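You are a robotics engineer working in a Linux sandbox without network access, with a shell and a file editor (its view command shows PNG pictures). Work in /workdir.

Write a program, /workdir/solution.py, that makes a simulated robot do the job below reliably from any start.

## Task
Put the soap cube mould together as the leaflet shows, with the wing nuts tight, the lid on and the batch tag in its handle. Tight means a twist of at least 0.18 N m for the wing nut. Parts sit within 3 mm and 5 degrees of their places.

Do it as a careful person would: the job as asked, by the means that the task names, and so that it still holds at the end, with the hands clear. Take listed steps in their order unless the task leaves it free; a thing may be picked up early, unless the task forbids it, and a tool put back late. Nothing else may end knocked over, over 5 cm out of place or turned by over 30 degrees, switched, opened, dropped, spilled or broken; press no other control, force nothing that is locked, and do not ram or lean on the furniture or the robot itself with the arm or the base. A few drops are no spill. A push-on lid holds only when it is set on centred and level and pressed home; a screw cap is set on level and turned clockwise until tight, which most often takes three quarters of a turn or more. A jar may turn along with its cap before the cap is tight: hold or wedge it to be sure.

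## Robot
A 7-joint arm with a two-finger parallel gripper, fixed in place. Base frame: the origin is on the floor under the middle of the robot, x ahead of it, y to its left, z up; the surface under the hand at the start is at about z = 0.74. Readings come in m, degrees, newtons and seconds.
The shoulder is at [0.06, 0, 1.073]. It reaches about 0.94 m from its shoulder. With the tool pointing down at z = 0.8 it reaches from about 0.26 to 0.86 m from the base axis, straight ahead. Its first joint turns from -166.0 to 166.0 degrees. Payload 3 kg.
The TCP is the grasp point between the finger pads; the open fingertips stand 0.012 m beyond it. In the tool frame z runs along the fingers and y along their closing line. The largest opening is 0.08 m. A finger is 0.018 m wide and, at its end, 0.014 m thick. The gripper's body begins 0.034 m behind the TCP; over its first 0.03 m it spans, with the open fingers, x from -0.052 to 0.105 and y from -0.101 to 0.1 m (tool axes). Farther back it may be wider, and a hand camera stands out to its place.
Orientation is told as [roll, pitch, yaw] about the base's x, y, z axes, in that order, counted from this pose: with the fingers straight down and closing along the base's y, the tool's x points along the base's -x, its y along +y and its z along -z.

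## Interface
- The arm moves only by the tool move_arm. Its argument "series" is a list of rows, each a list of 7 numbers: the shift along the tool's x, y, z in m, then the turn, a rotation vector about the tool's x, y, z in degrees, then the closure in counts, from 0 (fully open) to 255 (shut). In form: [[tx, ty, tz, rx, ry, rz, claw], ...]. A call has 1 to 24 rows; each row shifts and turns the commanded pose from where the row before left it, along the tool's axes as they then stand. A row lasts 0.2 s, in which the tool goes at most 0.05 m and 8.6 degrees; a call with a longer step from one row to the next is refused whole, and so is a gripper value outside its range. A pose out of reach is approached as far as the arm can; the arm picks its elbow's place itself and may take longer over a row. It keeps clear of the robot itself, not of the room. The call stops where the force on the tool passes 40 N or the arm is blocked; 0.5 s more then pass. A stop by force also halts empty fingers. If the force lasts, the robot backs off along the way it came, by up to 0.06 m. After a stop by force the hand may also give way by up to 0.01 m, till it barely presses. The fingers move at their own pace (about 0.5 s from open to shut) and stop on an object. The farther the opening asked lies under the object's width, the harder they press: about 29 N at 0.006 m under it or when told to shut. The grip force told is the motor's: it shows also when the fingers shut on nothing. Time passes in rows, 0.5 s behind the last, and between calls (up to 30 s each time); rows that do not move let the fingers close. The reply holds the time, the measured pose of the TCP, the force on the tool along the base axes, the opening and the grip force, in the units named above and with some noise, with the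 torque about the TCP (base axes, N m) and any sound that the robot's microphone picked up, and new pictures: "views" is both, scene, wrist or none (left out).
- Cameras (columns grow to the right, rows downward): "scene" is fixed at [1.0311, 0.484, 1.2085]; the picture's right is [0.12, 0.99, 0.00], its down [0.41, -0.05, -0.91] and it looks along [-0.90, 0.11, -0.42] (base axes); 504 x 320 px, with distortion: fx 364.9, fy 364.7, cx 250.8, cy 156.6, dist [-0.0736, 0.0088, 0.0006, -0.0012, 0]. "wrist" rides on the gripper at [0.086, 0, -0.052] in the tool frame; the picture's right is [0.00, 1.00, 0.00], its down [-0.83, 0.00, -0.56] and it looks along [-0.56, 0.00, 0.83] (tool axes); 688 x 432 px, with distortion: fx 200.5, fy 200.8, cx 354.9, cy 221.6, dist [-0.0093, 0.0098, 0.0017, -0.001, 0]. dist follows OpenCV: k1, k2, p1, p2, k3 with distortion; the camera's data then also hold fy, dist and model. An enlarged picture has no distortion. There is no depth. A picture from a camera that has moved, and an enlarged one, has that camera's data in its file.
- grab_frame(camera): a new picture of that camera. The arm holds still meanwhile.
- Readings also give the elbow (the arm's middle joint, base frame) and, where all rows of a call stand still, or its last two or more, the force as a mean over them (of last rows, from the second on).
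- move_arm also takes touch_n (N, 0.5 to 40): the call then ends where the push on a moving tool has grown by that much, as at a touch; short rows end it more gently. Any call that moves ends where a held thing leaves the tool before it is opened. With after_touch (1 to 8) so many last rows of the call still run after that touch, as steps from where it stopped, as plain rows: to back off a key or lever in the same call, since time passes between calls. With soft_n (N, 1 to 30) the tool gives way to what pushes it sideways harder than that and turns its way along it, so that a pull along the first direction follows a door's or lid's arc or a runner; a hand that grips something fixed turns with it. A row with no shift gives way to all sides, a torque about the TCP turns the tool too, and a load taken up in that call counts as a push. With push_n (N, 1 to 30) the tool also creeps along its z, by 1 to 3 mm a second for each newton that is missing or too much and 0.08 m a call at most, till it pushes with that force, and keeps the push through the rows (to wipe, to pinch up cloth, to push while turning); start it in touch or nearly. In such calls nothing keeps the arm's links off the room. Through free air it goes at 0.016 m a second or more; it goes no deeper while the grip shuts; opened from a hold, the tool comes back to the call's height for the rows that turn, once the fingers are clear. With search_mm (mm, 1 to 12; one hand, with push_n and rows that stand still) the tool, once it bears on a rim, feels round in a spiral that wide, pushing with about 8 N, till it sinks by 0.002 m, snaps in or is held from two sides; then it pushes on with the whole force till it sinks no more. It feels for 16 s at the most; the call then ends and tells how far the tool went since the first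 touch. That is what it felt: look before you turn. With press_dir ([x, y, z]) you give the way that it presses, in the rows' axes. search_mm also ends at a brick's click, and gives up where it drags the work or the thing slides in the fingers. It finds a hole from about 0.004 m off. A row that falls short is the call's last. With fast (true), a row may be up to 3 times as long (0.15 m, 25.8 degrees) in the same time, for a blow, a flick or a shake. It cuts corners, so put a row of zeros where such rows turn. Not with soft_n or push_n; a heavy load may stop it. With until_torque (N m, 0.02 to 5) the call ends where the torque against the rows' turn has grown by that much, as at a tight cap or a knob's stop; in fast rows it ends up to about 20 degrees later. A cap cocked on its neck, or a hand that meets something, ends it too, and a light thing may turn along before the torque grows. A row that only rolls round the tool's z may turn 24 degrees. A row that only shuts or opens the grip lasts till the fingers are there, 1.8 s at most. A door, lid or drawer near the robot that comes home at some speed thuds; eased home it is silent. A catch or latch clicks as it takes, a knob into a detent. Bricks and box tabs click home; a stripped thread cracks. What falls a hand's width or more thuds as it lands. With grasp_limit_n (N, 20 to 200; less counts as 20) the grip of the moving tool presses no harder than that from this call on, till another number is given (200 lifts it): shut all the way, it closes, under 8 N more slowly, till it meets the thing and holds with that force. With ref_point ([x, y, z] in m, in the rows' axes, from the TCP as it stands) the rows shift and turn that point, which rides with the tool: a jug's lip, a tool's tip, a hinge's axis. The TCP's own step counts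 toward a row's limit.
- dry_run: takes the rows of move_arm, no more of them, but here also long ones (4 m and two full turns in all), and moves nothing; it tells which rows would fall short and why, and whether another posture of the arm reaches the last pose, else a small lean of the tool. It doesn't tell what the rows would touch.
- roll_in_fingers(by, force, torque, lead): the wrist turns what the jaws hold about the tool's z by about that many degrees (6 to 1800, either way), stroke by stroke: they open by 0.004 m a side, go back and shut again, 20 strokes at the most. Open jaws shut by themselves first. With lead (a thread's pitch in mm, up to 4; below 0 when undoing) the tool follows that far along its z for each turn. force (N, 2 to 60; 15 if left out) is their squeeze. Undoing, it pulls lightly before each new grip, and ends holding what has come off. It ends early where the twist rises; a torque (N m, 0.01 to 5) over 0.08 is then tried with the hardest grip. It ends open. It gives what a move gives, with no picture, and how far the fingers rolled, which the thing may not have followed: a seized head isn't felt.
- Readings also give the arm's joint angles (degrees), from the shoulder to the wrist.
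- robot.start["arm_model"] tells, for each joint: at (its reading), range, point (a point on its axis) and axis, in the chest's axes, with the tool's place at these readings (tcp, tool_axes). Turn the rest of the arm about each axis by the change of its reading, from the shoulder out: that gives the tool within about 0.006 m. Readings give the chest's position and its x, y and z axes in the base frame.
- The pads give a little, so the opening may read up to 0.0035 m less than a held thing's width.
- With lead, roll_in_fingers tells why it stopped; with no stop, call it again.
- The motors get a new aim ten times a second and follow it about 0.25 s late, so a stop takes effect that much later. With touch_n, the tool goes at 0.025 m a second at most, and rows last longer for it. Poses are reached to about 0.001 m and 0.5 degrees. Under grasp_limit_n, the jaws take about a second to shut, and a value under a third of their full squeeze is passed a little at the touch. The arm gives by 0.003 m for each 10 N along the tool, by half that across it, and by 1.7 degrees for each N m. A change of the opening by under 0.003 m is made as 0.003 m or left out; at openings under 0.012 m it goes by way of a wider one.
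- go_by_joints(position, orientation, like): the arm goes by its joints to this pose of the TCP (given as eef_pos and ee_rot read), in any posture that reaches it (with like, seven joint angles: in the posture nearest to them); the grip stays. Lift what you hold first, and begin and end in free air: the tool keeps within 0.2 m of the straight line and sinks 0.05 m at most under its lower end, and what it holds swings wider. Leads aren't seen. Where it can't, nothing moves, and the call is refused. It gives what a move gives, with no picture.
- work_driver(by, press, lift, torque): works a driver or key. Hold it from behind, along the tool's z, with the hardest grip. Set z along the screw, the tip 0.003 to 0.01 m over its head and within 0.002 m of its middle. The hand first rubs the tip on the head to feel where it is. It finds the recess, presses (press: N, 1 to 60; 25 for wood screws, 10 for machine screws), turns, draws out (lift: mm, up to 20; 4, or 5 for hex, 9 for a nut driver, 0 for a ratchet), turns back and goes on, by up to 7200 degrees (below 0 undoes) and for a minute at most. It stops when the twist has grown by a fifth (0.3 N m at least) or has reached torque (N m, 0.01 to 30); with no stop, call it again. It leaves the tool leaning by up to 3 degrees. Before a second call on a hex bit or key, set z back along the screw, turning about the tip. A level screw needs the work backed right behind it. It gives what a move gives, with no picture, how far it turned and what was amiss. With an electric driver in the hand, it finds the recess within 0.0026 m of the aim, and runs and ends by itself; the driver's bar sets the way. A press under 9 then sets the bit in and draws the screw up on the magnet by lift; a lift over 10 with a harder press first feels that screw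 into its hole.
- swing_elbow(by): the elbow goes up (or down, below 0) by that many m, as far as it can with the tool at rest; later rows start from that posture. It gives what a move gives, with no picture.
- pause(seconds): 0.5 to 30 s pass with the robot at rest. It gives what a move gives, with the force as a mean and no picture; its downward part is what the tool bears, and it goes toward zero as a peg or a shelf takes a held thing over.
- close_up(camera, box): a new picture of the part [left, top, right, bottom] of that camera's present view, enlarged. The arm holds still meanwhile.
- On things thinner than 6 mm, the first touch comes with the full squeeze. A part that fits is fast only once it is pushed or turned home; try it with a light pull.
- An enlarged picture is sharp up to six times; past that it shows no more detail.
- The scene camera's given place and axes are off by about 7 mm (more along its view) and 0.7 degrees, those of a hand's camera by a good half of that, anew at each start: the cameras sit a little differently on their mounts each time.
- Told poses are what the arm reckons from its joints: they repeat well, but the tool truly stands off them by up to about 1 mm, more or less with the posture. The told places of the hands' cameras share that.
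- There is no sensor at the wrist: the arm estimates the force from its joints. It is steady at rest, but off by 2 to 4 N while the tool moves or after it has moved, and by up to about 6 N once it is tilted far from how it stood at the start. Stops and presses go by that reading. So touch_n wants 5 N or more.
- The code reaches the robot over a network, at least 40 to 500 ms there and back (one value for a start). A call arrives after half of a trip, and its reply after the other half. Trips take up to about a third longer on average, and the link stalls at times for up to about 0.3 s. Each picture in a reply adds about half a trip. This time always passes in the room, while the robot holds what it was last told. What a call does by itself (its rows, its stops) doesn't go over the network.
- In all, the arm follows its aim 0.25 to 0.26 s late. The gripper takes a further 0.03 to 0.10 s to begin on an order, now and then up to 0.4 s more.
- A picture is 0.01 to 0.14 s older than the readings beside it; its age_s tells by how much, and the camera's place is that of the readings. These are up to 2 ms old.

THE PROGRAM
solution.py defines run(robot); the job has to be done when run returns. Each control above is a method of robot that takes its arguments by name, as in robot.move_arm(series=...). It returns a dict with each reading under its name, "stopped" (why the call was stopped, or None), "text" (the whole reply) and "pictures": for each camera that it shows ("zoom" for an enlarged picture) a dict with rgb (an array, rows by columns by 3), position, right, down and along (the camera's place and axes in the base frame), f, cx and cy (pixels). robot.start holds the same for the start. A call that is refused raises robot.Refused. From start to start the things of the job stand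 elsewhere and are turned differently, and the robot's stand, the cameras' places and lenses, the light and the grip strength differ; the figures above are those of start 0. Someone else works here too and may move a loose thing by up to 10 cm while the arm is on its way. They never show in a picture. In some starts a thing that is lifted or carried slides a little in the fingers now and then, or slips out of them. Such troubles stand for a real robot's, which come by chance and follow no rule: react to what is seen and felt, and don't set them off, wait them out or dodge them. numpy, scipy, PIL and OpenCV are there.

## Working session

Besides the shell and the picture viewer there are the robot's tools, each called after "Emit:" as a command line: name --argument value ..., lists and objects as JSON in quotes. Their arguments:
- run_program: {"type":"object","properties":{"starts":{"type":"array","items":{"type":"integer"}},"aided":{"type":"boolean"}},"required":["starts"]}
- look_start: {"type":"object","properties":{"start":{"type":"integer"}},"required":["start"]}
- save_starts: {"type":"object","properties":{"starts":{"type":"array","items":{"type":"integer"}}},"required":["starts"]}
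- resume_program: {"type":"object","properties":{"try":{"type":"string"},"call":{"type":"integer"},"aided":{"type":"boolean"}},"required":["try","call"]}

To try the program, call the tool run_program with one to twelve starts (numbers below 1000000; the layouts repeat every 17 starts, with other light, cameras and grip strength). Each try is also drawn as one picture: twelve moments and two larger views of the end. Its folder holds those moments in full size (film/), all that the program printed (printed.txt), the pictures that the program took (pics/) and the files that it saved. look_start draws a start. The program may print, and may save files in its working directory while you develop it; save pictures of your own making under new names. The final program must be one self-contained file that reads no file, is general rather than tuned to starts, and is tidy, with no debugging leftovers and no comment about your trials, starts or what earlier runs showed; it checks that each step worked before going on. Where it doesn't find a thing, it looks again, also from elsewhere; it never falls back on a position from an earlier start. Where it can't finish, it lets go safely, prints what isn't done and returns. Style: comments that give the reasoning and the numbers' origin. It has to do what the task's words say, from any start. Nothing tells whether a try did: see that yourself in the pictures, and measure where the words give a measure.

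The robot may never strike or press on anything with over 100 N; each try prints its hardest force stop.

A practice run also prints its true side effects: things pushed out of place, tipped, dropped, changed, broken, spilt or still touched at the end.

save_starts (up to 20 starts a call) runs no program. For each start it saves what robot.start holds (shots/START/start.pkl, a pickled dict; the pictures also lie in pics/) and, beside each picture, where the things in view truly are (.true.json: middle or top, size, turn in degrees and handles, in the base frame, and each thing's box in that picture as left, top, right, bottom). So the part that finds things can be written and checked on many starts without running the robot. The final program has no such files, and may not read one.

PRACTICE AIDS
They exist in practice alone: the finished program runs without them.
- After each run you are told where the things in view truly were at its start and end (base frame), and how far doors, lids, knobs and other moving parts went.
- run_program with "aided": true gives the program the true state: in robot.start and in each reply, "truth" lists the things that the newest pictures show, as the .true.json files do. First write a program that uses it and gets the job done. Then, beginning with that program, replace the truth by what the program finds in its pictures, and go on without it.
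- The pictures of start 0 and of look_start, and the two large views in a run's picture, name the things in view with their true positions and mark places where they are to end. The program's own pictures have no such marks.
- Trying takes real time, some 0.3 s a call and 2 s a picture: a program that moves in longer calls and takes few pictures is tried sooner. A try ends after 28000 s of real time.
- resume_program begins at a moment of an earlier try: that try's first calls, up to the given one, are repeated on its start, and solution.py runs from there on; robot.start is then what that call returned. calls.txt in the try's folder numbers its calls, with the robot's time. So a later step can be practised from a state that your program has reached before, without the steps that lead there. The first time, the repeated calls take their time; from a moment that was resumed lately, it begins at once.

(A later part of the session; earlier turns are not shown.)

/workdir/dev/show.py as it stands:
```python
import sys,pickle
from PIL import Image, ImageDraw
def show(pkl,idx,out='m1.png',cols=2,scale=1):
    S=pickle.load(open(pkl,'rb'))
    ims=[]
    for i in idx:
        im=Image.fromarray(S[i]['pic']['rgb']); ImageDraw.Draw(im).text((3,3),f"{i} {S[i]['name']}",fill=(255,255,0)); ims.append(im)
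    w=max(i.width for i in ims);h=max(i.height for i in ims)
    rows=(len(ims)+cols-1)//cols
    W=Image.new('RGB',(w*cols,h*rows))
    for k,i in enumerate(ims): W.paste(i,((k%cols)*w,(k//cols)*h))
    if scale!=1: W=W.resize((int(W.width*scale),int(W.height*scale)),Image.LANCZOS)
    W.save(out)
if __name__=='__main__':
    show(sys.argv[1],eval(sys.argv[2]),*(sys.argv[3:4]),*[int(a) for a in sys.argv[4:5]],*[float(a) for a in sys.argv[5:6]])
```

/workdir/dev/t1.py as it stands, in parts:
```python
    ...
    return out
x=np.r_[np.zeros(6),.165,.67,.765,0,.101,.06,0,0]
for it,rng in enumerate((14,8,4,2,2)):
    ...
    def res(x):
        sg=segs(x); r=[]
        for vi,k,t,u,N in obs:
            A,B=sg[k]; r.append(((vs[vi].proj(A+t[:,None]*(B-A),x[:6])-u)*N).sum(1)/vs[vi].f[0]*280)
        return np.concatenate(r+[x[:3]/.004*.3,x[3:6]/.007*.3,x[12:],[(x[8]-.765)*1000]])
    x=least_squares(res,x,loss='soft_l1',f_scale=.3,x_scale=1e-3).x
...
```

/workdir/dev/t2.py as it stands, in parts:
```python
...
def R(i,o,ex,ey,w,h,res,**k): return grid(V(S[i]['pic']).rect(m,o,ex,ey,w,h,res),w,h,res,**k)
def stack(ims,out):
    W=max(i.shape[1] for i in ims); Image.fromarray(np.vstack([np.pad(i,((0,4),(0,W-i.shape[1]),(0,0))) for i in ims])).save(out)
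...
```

Emit:
run_program --starts '[0]' --aided true

```text
start 0: the program ran to its end; ended at 53 s after 67 calls; force stops 0; side effects: none; picture: runs/006_start0/film.png
truly, at the start (base frame, m): cube mould base middle [0.165, 0.67, 0.793], turned 0.0 degrees; long mould wall middle [-0.115, 0.565, 0.774], turned 0.0 degrees; short mould wall middle [0.52, 0.605, 0.774], turned -90.0 degrees; long divider middle [0.46, 0.75, 0.771], turned 0.0 degrees; clamp bar middle [0.165, 0.535, 0.762], turned 90.0 degrees; long mould wall middle [-0.115, 0.51, 0.774], turned 180.0 degrees; short mould wall middle [0.565, 0.605, 0.774], turned 90.0 degrees; long divider middle [0.46, 0.708, 0.771], turned 0.0 degrees; clamp bar middle [0.165, 0.473, 0.762], turned 90.0 degrees; short divider middle [0.35, 0.605, 0.771], turned 90.0 degrees; short divider middle [0.391, 0.605, 0.771], turned 90.0 degrees; short divider middle [0.432, 0.605, 0.771], turned 90.0 degrees; short divider middle [0.473, 0.605, 0.771], turned 90.0 degrees; mould lid middle [-0.167, 0.719, 0.767], turned 18.0 degrees; batch tag middle [0.535, 0.49, 0.774], turned 0.0 degrees; wing nut middle [0.452, 0.469, 0.758], turned 166.0 degrees
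truly, at the end (base frame, m): cube mould base middle [0.165, 0.67, 0.793], turned 0.0 degrees; long mould wall middle [-0.115, 0.565, 0.774], turned 0.0 degrees; short mould wall middle [0.52, 0.605, 0.774], turned -90.0 degrees; long divider middle [0.46, 0.75, 0.771], turned 0.0 degrees; clamp bar middle [0.165, 0.535, 0.762], turned 90.0 degrees; long mould wall middle [-0.115, 0.51, 0.774], turned 180.0 degrees; short mould wall middle [0.565, 0.605, 0.774], turned 90.0 degrees; long divider middle [0.46, 0.708, 0.771], turned 0.0 degrees; clamp bar middle [0.165, 0.473, 0.762], turned 90.0 degrees; short divider middle [0.35, 0.605, 0.771], turned 90.0 degrees; short divider middle [0.391, 0.605, 0.771], turned 90.0 degrees; short divider middle [0.432, 0.605, 0.771], turned 90.0 degrees; short divider middle [0.473, 0.605, 0.771], turned 90.0 degrees; mould lid middle [-0.167, 0.719, 0.767], turned 18.0 degrees; batch tag middle [0.535, 0.49, 0.774], turned 0.0 degrees; wing nut middle [0.452, 0.469, 0.758], turned 166.0 degrees
tre': [0.565, 0.605, 0.774], 'size': [0.13, 0.012, 0.05], 'yaw': 90.0, 'tilt': 0, 'foot_top_z': [0.749, 0.799]}, {'name': 'long divider', 'centre': [0.46, 0.708, 0.771], 'size': [0.207, 0.003, 0.044], 'yaw': 0.0, 'tilt': 0, 'foot_top_z': [0.749, 0.793]}, {'name': 'clamp bar', 'centre': [0.165, 0.473, 0.762], 'size': [0.036, 0.172, 0.01], 'yaw': 90.0, 'tilt': 0, 'foot_top_z': [0.757, 0.767]}, {'name': 'short divider', 'centre': [0.35, 0.605, 0.771], 'size': [0.13, 0.003, 0.044], 'yaw': 90.0, 'tilt': 0, 'foot_top_z': [0.749, 0.793]}, {'name': 'short divider', 'centre': [0.391, 0.605, 0.771], 'size': [0.13, 0.003, 0.044], 'yaw': 90.0, 'tilt': 0, 'foot_top_z': [0.749, 0.793]}, {'name': 'short divider', 'centre': [0.432, 0.605, 0.771], 'size':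 [0.13, 0.003, 0.044], 'yaw': 90.0, 'tilt': 0, 'foot_top_z': [0.749, 0.793]}, {'name': 'short divider', 'centre': [0.473, 0.605, 0.771], 'size': [0.13, 0.003, 0.044], 'yaw': 90.0, 'tilt': 0, 'foot_top_z': [0.749, 0.793]}, {'name': 'mould lid', 'centre': [-0.167, 0.719, 0.767], 'size': [0.209, 0.16, 0.036], 'yaw': 18.0, 'tilt': 0, 'foot_top_z': [0.749, 0.785]}, {'name': 'batch tag', 'centre': [0.535, 0.49, 0.774], 'size': [0.074, 0.002, 0.05], 'yaw': 0.0, 'tilt': 0, 'foot_top_z': [0.749, 0.799]}, {'name': 'wing nut', 'centre': [0.452, 0.469, 0.758], 'size': [0.033, 0.017, 0.019], 'yaw': 166.0, 'tilt': 0, 'foot_top_z': [0.749, 0.768]}], 'pictures': {}}
[0. 0. 0. 0. 0. 0.] -> 43.8 [  0.    0.  -29.9] [0.0, 0.0, -0.1] [-0.4, 0.0, -2.6] [-0.02, 0.12, 0.11] None
100 0.049 0.0
[0. 0. 0. 0. 0. 0.] -> 44.8 [  0.    0.  -29.9] [0.0, 0.0, -0.1] [-0.4, 0.1, -2.5] [-0.07, 0.13, 0.12] None
200 0.017 0.0
[0. 0. 0. 0. 0. 0.] -> 45.9 [  0.    0.  -29.9] [0.0, 0.0, -0.1] [-0.4, 0.1, -2.6] [-0.05, 0.13, 0.11] None
230 0.0082 0.0
[0. 0. 0. 0. 0. 0.] -> 47.0 [  0.    0.  -29.9] [0.0, 0.0, -0.1] [-0.6, 0.2, -2.6] [-0.05, 0.11, 0.12] None
245 0.0037 0.1
[0. 0. 0. 0. 0. 0.] -> 48.4 [  0.    0.  -29.9] [0.0, 0.0, -0.1] [-0.4, 0.1, -2.5] [-0.05, 0.15, 0.1] None
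255 0.0 22.9
[0. 0. 0. 0. 0. 0.] -> 49.8 [  0.    0.  -29.9] [0.0, 0.0, -0.1] [-0.4, 0.0, -2.5] [-0.05, 0.14, 0.11] None
0 0.0796 0.0
t: 52.9
eef_pos: [0.1651, 0.5995, 0.9503]
ee_rot: [0.1, 0.2, 90.1]
wrist_force: [1.7, -1.1, -0.1]
wrist_torque: [0.14, 0.21, 0.11]
gripper_width: 0.0796
gripper_force: 0.0
joint angles: [79.4, 18.3, 0.7, 112.7, -0.2, 49.2, -9.9]
elbow: [0.0919, 0.175, 1.347]
chest position: [-0.0001, 0.0, 1.0729]
chest axes: [[1.0, 0.0, 0.0], [0.0, 1.0, 0.0], [0.0, 0.0, 1.0]]
```

```bash
cd /workdir; head -85 runs/006*/printed.txt | cut -c1-400; python3 dev/show.py runs/006_start0/shots.pkl "[0,3,4,6,5,7,8,9]" m1.png 3 .9
```

```text
t: 1.7
eef_pos: [0.1652, 0.6005, 0.9499]
ee_rot: [-0.1, 0.0, -0.2]
wrist_force: [0.8, 1.9, -1.0]
wrist_torque: [-0.09, 0.14, 0.04]
gripper_width: 0.0799
gripper_force: 0.1
joint angles: [81.6, 18.4, -1.7, 112.6, 0.7, 49.0, 79.7]
elbow: [0.0881, 0.1759, 1.347]
chest position: [-0.0001, 0.0001, 1.0729]
chest axes: [[1.0, 0.0001, 0.0], [-0.0001, 1.0, 0.0], [0.0, 0.0, 1.0]]
[0. 0. 0. 0. 0. 0.] -> 2.5 [0.2 0.  0. ] [0.0, 0.0, -0.1] [0.0, 0.8, -0.9] [0.03, 0.08, 0.04] None
[0. 0. 0. 0. 0. 0.] -> 3.3 [0.2 0.  0. ] [0.0, 0.0, -0.1] [0.0, 0.9, -0.9] [0.01, 0.07, 0.04] None
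[0. 0. 0. 0. 0. 0.] -> 4.1 [0.2 0.  0. ] [0.0, 0.0, -0.1] [0.1, 0.8, -1.0] [0.01, 0.09, 0.04] None
[0.3 0.  0.  0.  0.  0. ] -> 4.8 [0.2 0.  0. ] [0.0, 0.0, -0.1] [0.1, 1.0, -1.0] [0.0, 0.1, 0.05] None
[0.3 0.  0.  0.  0.  0. ] -> 5.6 [-0.9  0.1 -0.1] [0.0, 0.0, -0.1] [0.6, 2.0, -1.0] [-0.07, 0.12, 0.07] None
[0.3 0.  0.  0.  0.  0. ] -> 6.4 [-0.8  0.1 -0.1] [0.0, 0.0, -0.1] [0.6, 2.0, -0.8] [-0.06, 0.12, 0.05] None
[0.3 0.  0.  0.  0.  0. ] -> 7.2 [-0.8  0.1 -0.1] [0.0, 0.0, -0.1] [0.7, 1.9, -0.9] [-0.04, 0.14, 0.05] None
[-0.3  0.   0.   0.   0.   0. ] -> 7.9 [-0.8  0.1 -0.1] [0.0, 0.0, -0.1] [0.7, 1.9, -0.7] [-0.03, 0.12, 0.05] None
[-0.3  0.   0.   0.   0.   0. ] -> 8.7 [-0.8  0.1 -0.1] [0.0, 0.0, -0.1] [0.7, 2.0, -0.9] [-0.09, 0.12, 0.03] None
[-0.3  0.   0.   0.   0.   0. ] -> 9.5 [-0.8  0.1 -0.1] [0.0, 0.0, -0.1] [0.6, 1.9, -0.9] [-0.06, 0.13, 0.04] None
[-0.3  0.   0.   0.   0.   0. ] -> 10.2 [0.3 0.1 0. ] [0.0, 0.0, -0.1] [-0.1, 0.5, -1.4] [0.07, 0.02, 0.07] None
[1. 0. 0. 0. 0. 0.] -> 11.0 [-0.7  0.  -0.3] [0.0, 0.0, -0.1] [-0.4, -0.6, -1.1] [0.22, -0.02, 0.08] None
[-1.  0.  0.  0.  0.  0.] -> 11.8 [ 0.1 -0.2  0. ] [0.0, 0.0, -0.1] [-0.4, -0.7, -0.5] [0.2, -0.01, 0.08] None
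[0.  0.3 0.  0.  0.  0. ] -> 12.6 [ 0.  -0.2  0. ] [0.0, 0.0, -0.1] [-0.5, -0.7, -0.5] [0.2, -0.04, 0.07] None
[0.  0.3 0.  0.  0.  0. ] -> 13.3 [ 0.3  1.  -0.1] [0.0, 0.0, -0.1] [0.4, -0.9, -1.0] [0.23, 0.02, 0.02] None
[0.  0.3 0.  0.  0.  0. ] -> 14.1 [ 0.3  1.  -0.2] [0.0, 0.0, -0.1] [0.5, -0.8, -0.9] [0.24, 0.01, 0.04] None
[ 0.  -0.3  0.   0.   0.   0. ] -> 14.9 [ 0.3  1.  -0.1] [0.0, 0.0, -0.1] [0.5, -0.7, -1.0] [0.22, 0.01, 0.03] None
[ 0.  -0.3  0.   0.   0.   0. ] -> 15.7 [ 0.2 -0.1 -0.2] [0.0, 0.0, -0.1] [-1.3, 0.4, -0.5] [0.1, -0.1, 0.09] None
[ 0.  -0.3  0.   0.   0.   0. ] -> 16.4 [ 0.1 -0.1 -0.1] [0.0, 0.0, -0.1] [-1.0, 0.4, -0.4] [0.09, -0.08, 0.09] None
[0. 1. 0. 0. 0. 0.] -> 17.2 [ 0.4  1.  -0.2] [0.0, 0.0, -0.1] [-0.8, -0.5, -1.3] [0.15, -0.08, 0.13] None
[ 0. -1.  0.  0.  0.  0.] -> 18.0 [ 0.  -0.3 -0.2] [0.0, 0.0, -0.1] [-0.7, -0.3, -0.1] [0.1, -0.05, 0.11] None
[0.  0.  0.  0.  0.  0.1] -> 18.8 [ 0.  -0.2 -0.2] [0.0, 0.0, -0.1] [-0.7, -0.2, -0.1] [0.07, -0.06, 0.1] None
[0.  0.  0.  0.  0.  0.1] -> 19.5 [ 0.  -0.2 -0.2] [0.0, 0.0, -0.1] [-0.7, -0.2, -0.1] [0.07, -0.03, 0.11] None
[0.  0.  0.  0.  0.  0.1] -> 20.3 [ 0.  -0.2 -0.2] [0.0, 0.0, -0.1] [-0.6, -0.1, -0.1] [0.06, -0.01, 0.1] None
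[ 0.   0.   0.   0.   0.  -0.1] -> 21.3 [ 0.  -0.2 -0.2] [0.0, 0.0, -0.1] [-0.7, -0.2, -0.1] [0.08, -0.04, 0.09] None
[ 0.   0.   0.   0.   0.  -0.1] -> 22.1 [ 0.  -0.2 -0.2] [0.0, 0.0, -0.1] [-0.6, -0.1, -0.2] [0.07, -0.04, 0.09] None
[ 0.   0.   0.   0.   0.  -0.1] -> 22.9 [ 0.  -0.2 -0.2] [0.0, 0.0, -0.1] [-0.6, -0.2, 0.0] [0.09, -0.02, 0.11] None
[0.  0.  0.  0.  0.  0.5] -> 23.6 [ 0.  -0.2 -0.2] [0.0, 0.0, -0.6] [-0.5, -0.5, -1.4] [0.08, -0.03, 0.08] None
[ 0.   0.   0.   0.   0.  -0.5] -> 24.4 [ 0.  -0.2 -0.2] [0.0, 0.0, -0.1] [-2.0, 0.1, -1.8] [0.03, -0.17, 0.08] None
[0.  0.  0.  0.  0.2 0. ] -> 25.2 [ 0.  -0.2 -0.2] [0.0, 0.0, -0.1] [-1.9, 0.2, -1.8] [0.02, -0.16, 0.06] None
[0.  0.  0.  0.  0.2 0. ] -> 26.0 [ 0.1 -0.2 -0.1] [0.1, 0.5, -0.1] [-1.2, -0.1, -0.7] [0.01, -0.08, 0.12] None
[ 0.   0.   0.   0.  -0.2  0. ] -> 26.8 [ 0.1 -0.2 -0.2] [0.1, 0.5, -0.1] [-1.2, 0.1, -0.7] [-0.03, -0.09, 0.12] None
[ 0.   0.   0.   0.  -0.2  0. ] -> 27.5 [ 0.  -0.2 -0.2] [0.0, 0.0, -0.1] [0.3, -0.5, -0.9] [0.04, 0.05, 0.12] None
[0. 0. 5. 0. 0. 0.] -> 28.3 [ 0.1  0.1 -4.7] [0.0, 0.0, -0.1] [-0.5, -0.1, -1.2] [-0.05, -0.06, 0.14] None
[0. 0. 5. 0. 0. 0.] -> 29.1 [ 0.   0.  -9.9] [0.0, 0.0, -0.1] [-1.1, 0.0, -0.9] [-0.11, -0.09, 0.16] None
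[0. 0. 5. 0. 0. 0.] -> 29.9 [  0.2   0.1 -15.2] [0.0, 0.0, -0.1] [-1.9, 0.7, -0.8] [-0.19, -0.12, 0.23] None
[0. 0. 5. 0. 0. 0.] -> 30.6 [  0.3   0.5 -19.5] [0.0, 0.0, -0.1] [0.9, -0.1, 1.4] [-0.13, 0.19, 0.22] None
[0. 0. 5. 0. 0. 0.] -> 31.4 [  0.1   0.3 -24.8] [0.0, 0.0, -0.1] [0.0, -1.0, 0.5] [0.06, 0.05, 0.15] None
[0. 0. 5. 0. 0. 0.] -> 32.2 [  0.3   0.3 -30.2] [0.0, 0.0, -0.1] [-1.7, -2.0, -0.2] [0.18, -0.16, 0.15] None
[  0.   0. -10.   0.   0.   0.] -> 32.9 [  0.3   0.1 -20.3] [0.0, 0.0, -0.1] [-0.1, -0.7, -0.2] [0.03, -0.06, 0.06] None
[  0.   0. -10.   0.   0.   0.] -> 33.7 [ 0.2  0.1 -9.7] [0.0, 0.0, -0.1] [-0.7, 1.4, -0.5] [-0.15, -0.04, -0.01] None
[  0.   0. -10.   0.   0.   0.] -> 34.5 [-0.1 -0.2 -0.1] [0.0, 0.0, -0.1] [-1.1, 0.3, -1.5] [-0.04, -0.08, 0.0] None
[ 0.  0. 30.  0.  0.  0.] -> 36.3 [  0.    0.3 -30.2] [0.0, 0.0, -0.1] [-1.3, -0.2, 0.0] [0.03, -0.16, 0.22] None
[0. 0. 0. 0. 0. 0.] -> 37.4 [  0.    0.3 -30.1] [0.0, 0.0, -0.1] [-1.4, -0.4, 0.0] [0.05, -0.17, 0.21] None
t: 40.0
eef_pos: [0.165, 0.6003, 0.9199]
ee_rot: [0.0, 0.0, -0.1]
wrist_force: [-1.2, -0.2, -0.2]
mean force: [-1.34, -0.28, -0.07]
wrist_torque: [0.05, -0.16, 0.21]
gripper_width: 0.0799
gripper_force: 0.0
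joint angles: [80.9, 21.0, -0.9, 113.7, 0.4, 45.3, 79.9]
elbow: [0.0911, 0.1881, 1.3381]
chest position: [-0.0001, 0.0, 1.0729]
chest axes: [[1.0, 0.0, 0.0], [0.0, 1.0, 0.0], [0.0, 0.0, 1.0]]
[ 0. 80.  0.  0.  0.  0.] -> 41.0 [  0.   80.6 -30.2] [-0.2, 0.0, -0.1] [0.2, 1.3, 0.3] [-0.09, -0.13, 0.06] None
[  0. -80.   0.   0.   0.   0.] -> 42.0 [  0.   -0.7 -30. ] [0.3, 0.0, -0.1] [-0.4, 0.7, -1.5] [-0.09, 0.16, 0.1] None
[0. 0. 0. 0. 0. 0.] -> 42.7 [ -0.1  -0.2 -29.9] [0.0, 0.0, -0.1] [-0.4, 0.1, -2.5] [-0.05, 0.14, 0.11] None
{'stopped': None, 'text': "would fall short: row 1, 2 (row 1: the arm would meet the robot's body; short by 0.0 m and 27.0 degrees; no clear posture reaches the last pose from here)", 'would fall short': "row 1, 2 (row 1: the arm would meet the robot's body; short by 0.0 m and 27.0 degrees; no clear posture reaches the last pose from here)", 'truth': [{'name': 'cube mould base', 'centre': [0.165, 
[0. 0. 0. 0. 0. 0.] -> 43.8 [  0.    0.  -29.9] [0.0, 0.0, -0.1] [-0.4, 0.0, -2.6] [-0.02, 0.12, 0.11] None
100 0.049 0.0
[0. 0. 0. 0. 0. 0.] -> 44.8 [  0.    0.  -29.9] [0.0, 0.0, -0.1] [-0.4, 0.1, -2.5] [-0.07, 0.13, 0.12] None
200 0.017 0.0
[0. 0. 0. 0. 0. 0.] -> 45.9 [  0.    0.  -29.9] [0.0, 0.0, -0.1] [-0.4, 0.1, -2.6] [-0.05, 0.13, 0.11] None
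230 0.0082 0.0
[0. 0. 0. 0. 0. 0.] -> 47.0 [  0.    0.  -29.9] [0.0, 0.0, -0.1] [-0.6, 0.2, -2.6] [-0.05, 0.11, 0.12] None
245 0.0037 0.1
[0. 0. 0. 0. 0. 0.] -> 48.4 [  0.    0.  -29.9] [0.0, 0.0, -0.1] [-0.4, 0.1, -2.5] [-0.05, 0.15, 0.1] None
255 0.0 22.9
[0. 0. 0. 0. 0. 0.] -> 49.8 [  0.    0.  -29.9] [0.0, 0.0, -0.1] [-0.4, 0.0, -2.5] [-0.05, 0.14, 0.11] None
0 0.0796 0.0
t: 52.9
eef_pos: [0.1651, 0.5995, 0.9503]
```

View /workdir/m1.png

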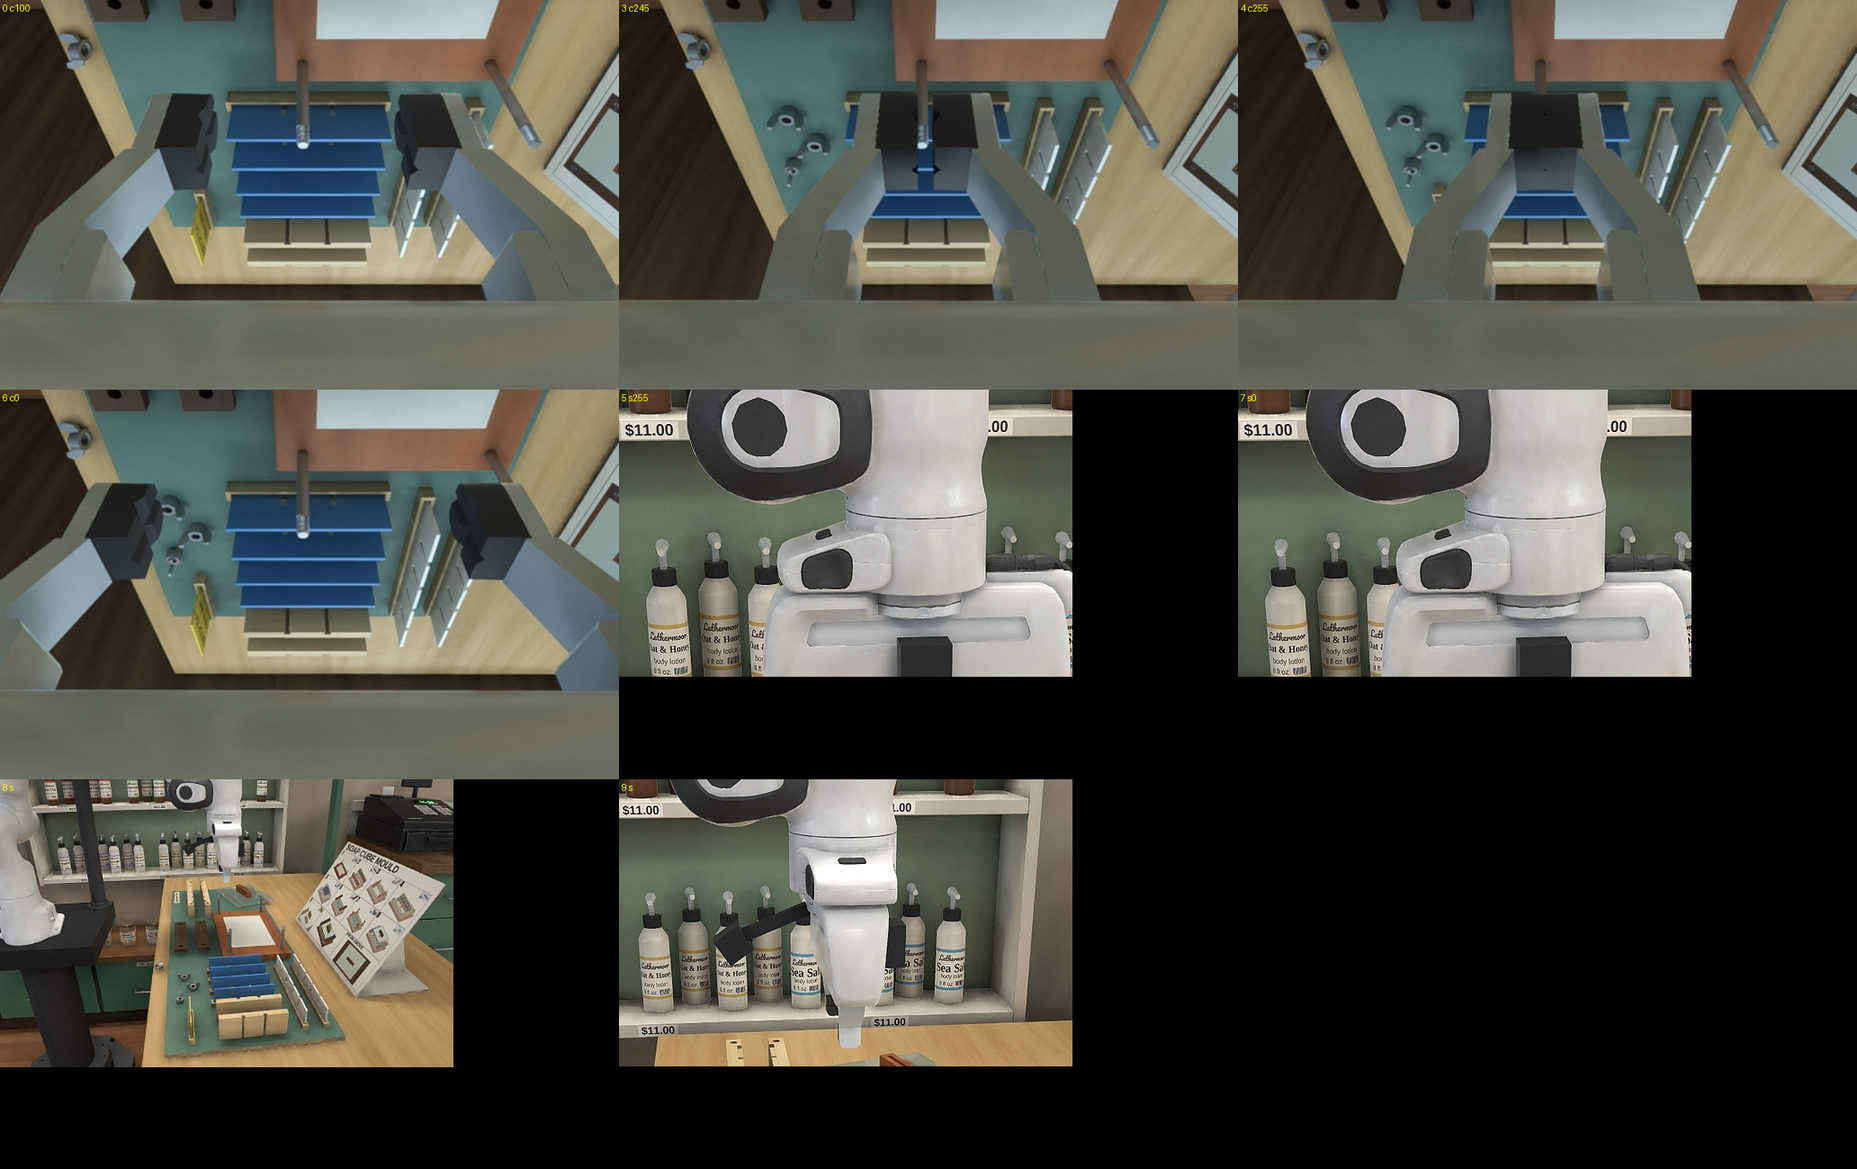

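```bash
cd /workdir; sed -i 's/.67,.765,0/.67,.7695,0/; s/(x\[8\]-.765)/(x[8]-.7695)/' dev/t1.py; python3 dev/t1.py | sed -n 5p
cat > dev/t3.py <<'EOF'
from t2 import *
o=np.array([.0007,-.0007,0])
stack([R(7,o+[-.115,.565,.799],X,Y,.3,.03,.0002),
   R(28,o+[.565,.605,.799],Y,-X,.14,.02,.0001),R(23,o+[.514,.605,.774],Y,Z,.14,.056,.00016),
   R(25,o+[.46,.7065,.771],X,Z,.22,.056,.00015),R(19,o+[.165,.473,.767],X,Y,.2,.05,.00015),R(3,o+[.165,.6,.769],X,Y,.31,.05,.00022)],'m1.png')
c,s=np.cos(np.radians(18)),np.sin(np.radians(18)); ex=np.array([c,s,0]);ey=np.array([-s,c,0])
c,s=np.cos(np.radians(166)),np.sin(np.radians(166)); nx=np.array([c,s,0]);ny=np.array([-s,c,0])
stack([R(18,o+[-.167,.719,.785],ex,ey,.11,.03,.0001),R(15,o+[-.167,.719,.753],ex,ey,.23,.18,.00025),
  np.hstack([R(31,o+[.452,.469,.7585],nx,Z,.04,.03,.0001,step=.001,lab=5),R(32,o+[.452,.469,.760],nx,ny,.04,.03,.0001,step=.001,lab=5),R(29,o+[.452,.469,.760],nx,ny,.04,.03,.0001,step=.001,lab=5)]),
  R(26,o+[.535,.49,.799],X,Y,.1,.02,.0001)],'m2.png')
EOF
cd dev; sed -i "s#'runs/#'/workdir/runs/#; s#'dev/m0#'/workdir/dev/m0#" t2.py; cd ..; python3 dev/t3.py
```

```text
[ -0.261   1.768  -3.335  -5.727  -1.279   0.555 165.755 669.262 769.374  -0.322 100.192  60.296   0.      0.   ] 0.21998940624983715
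```

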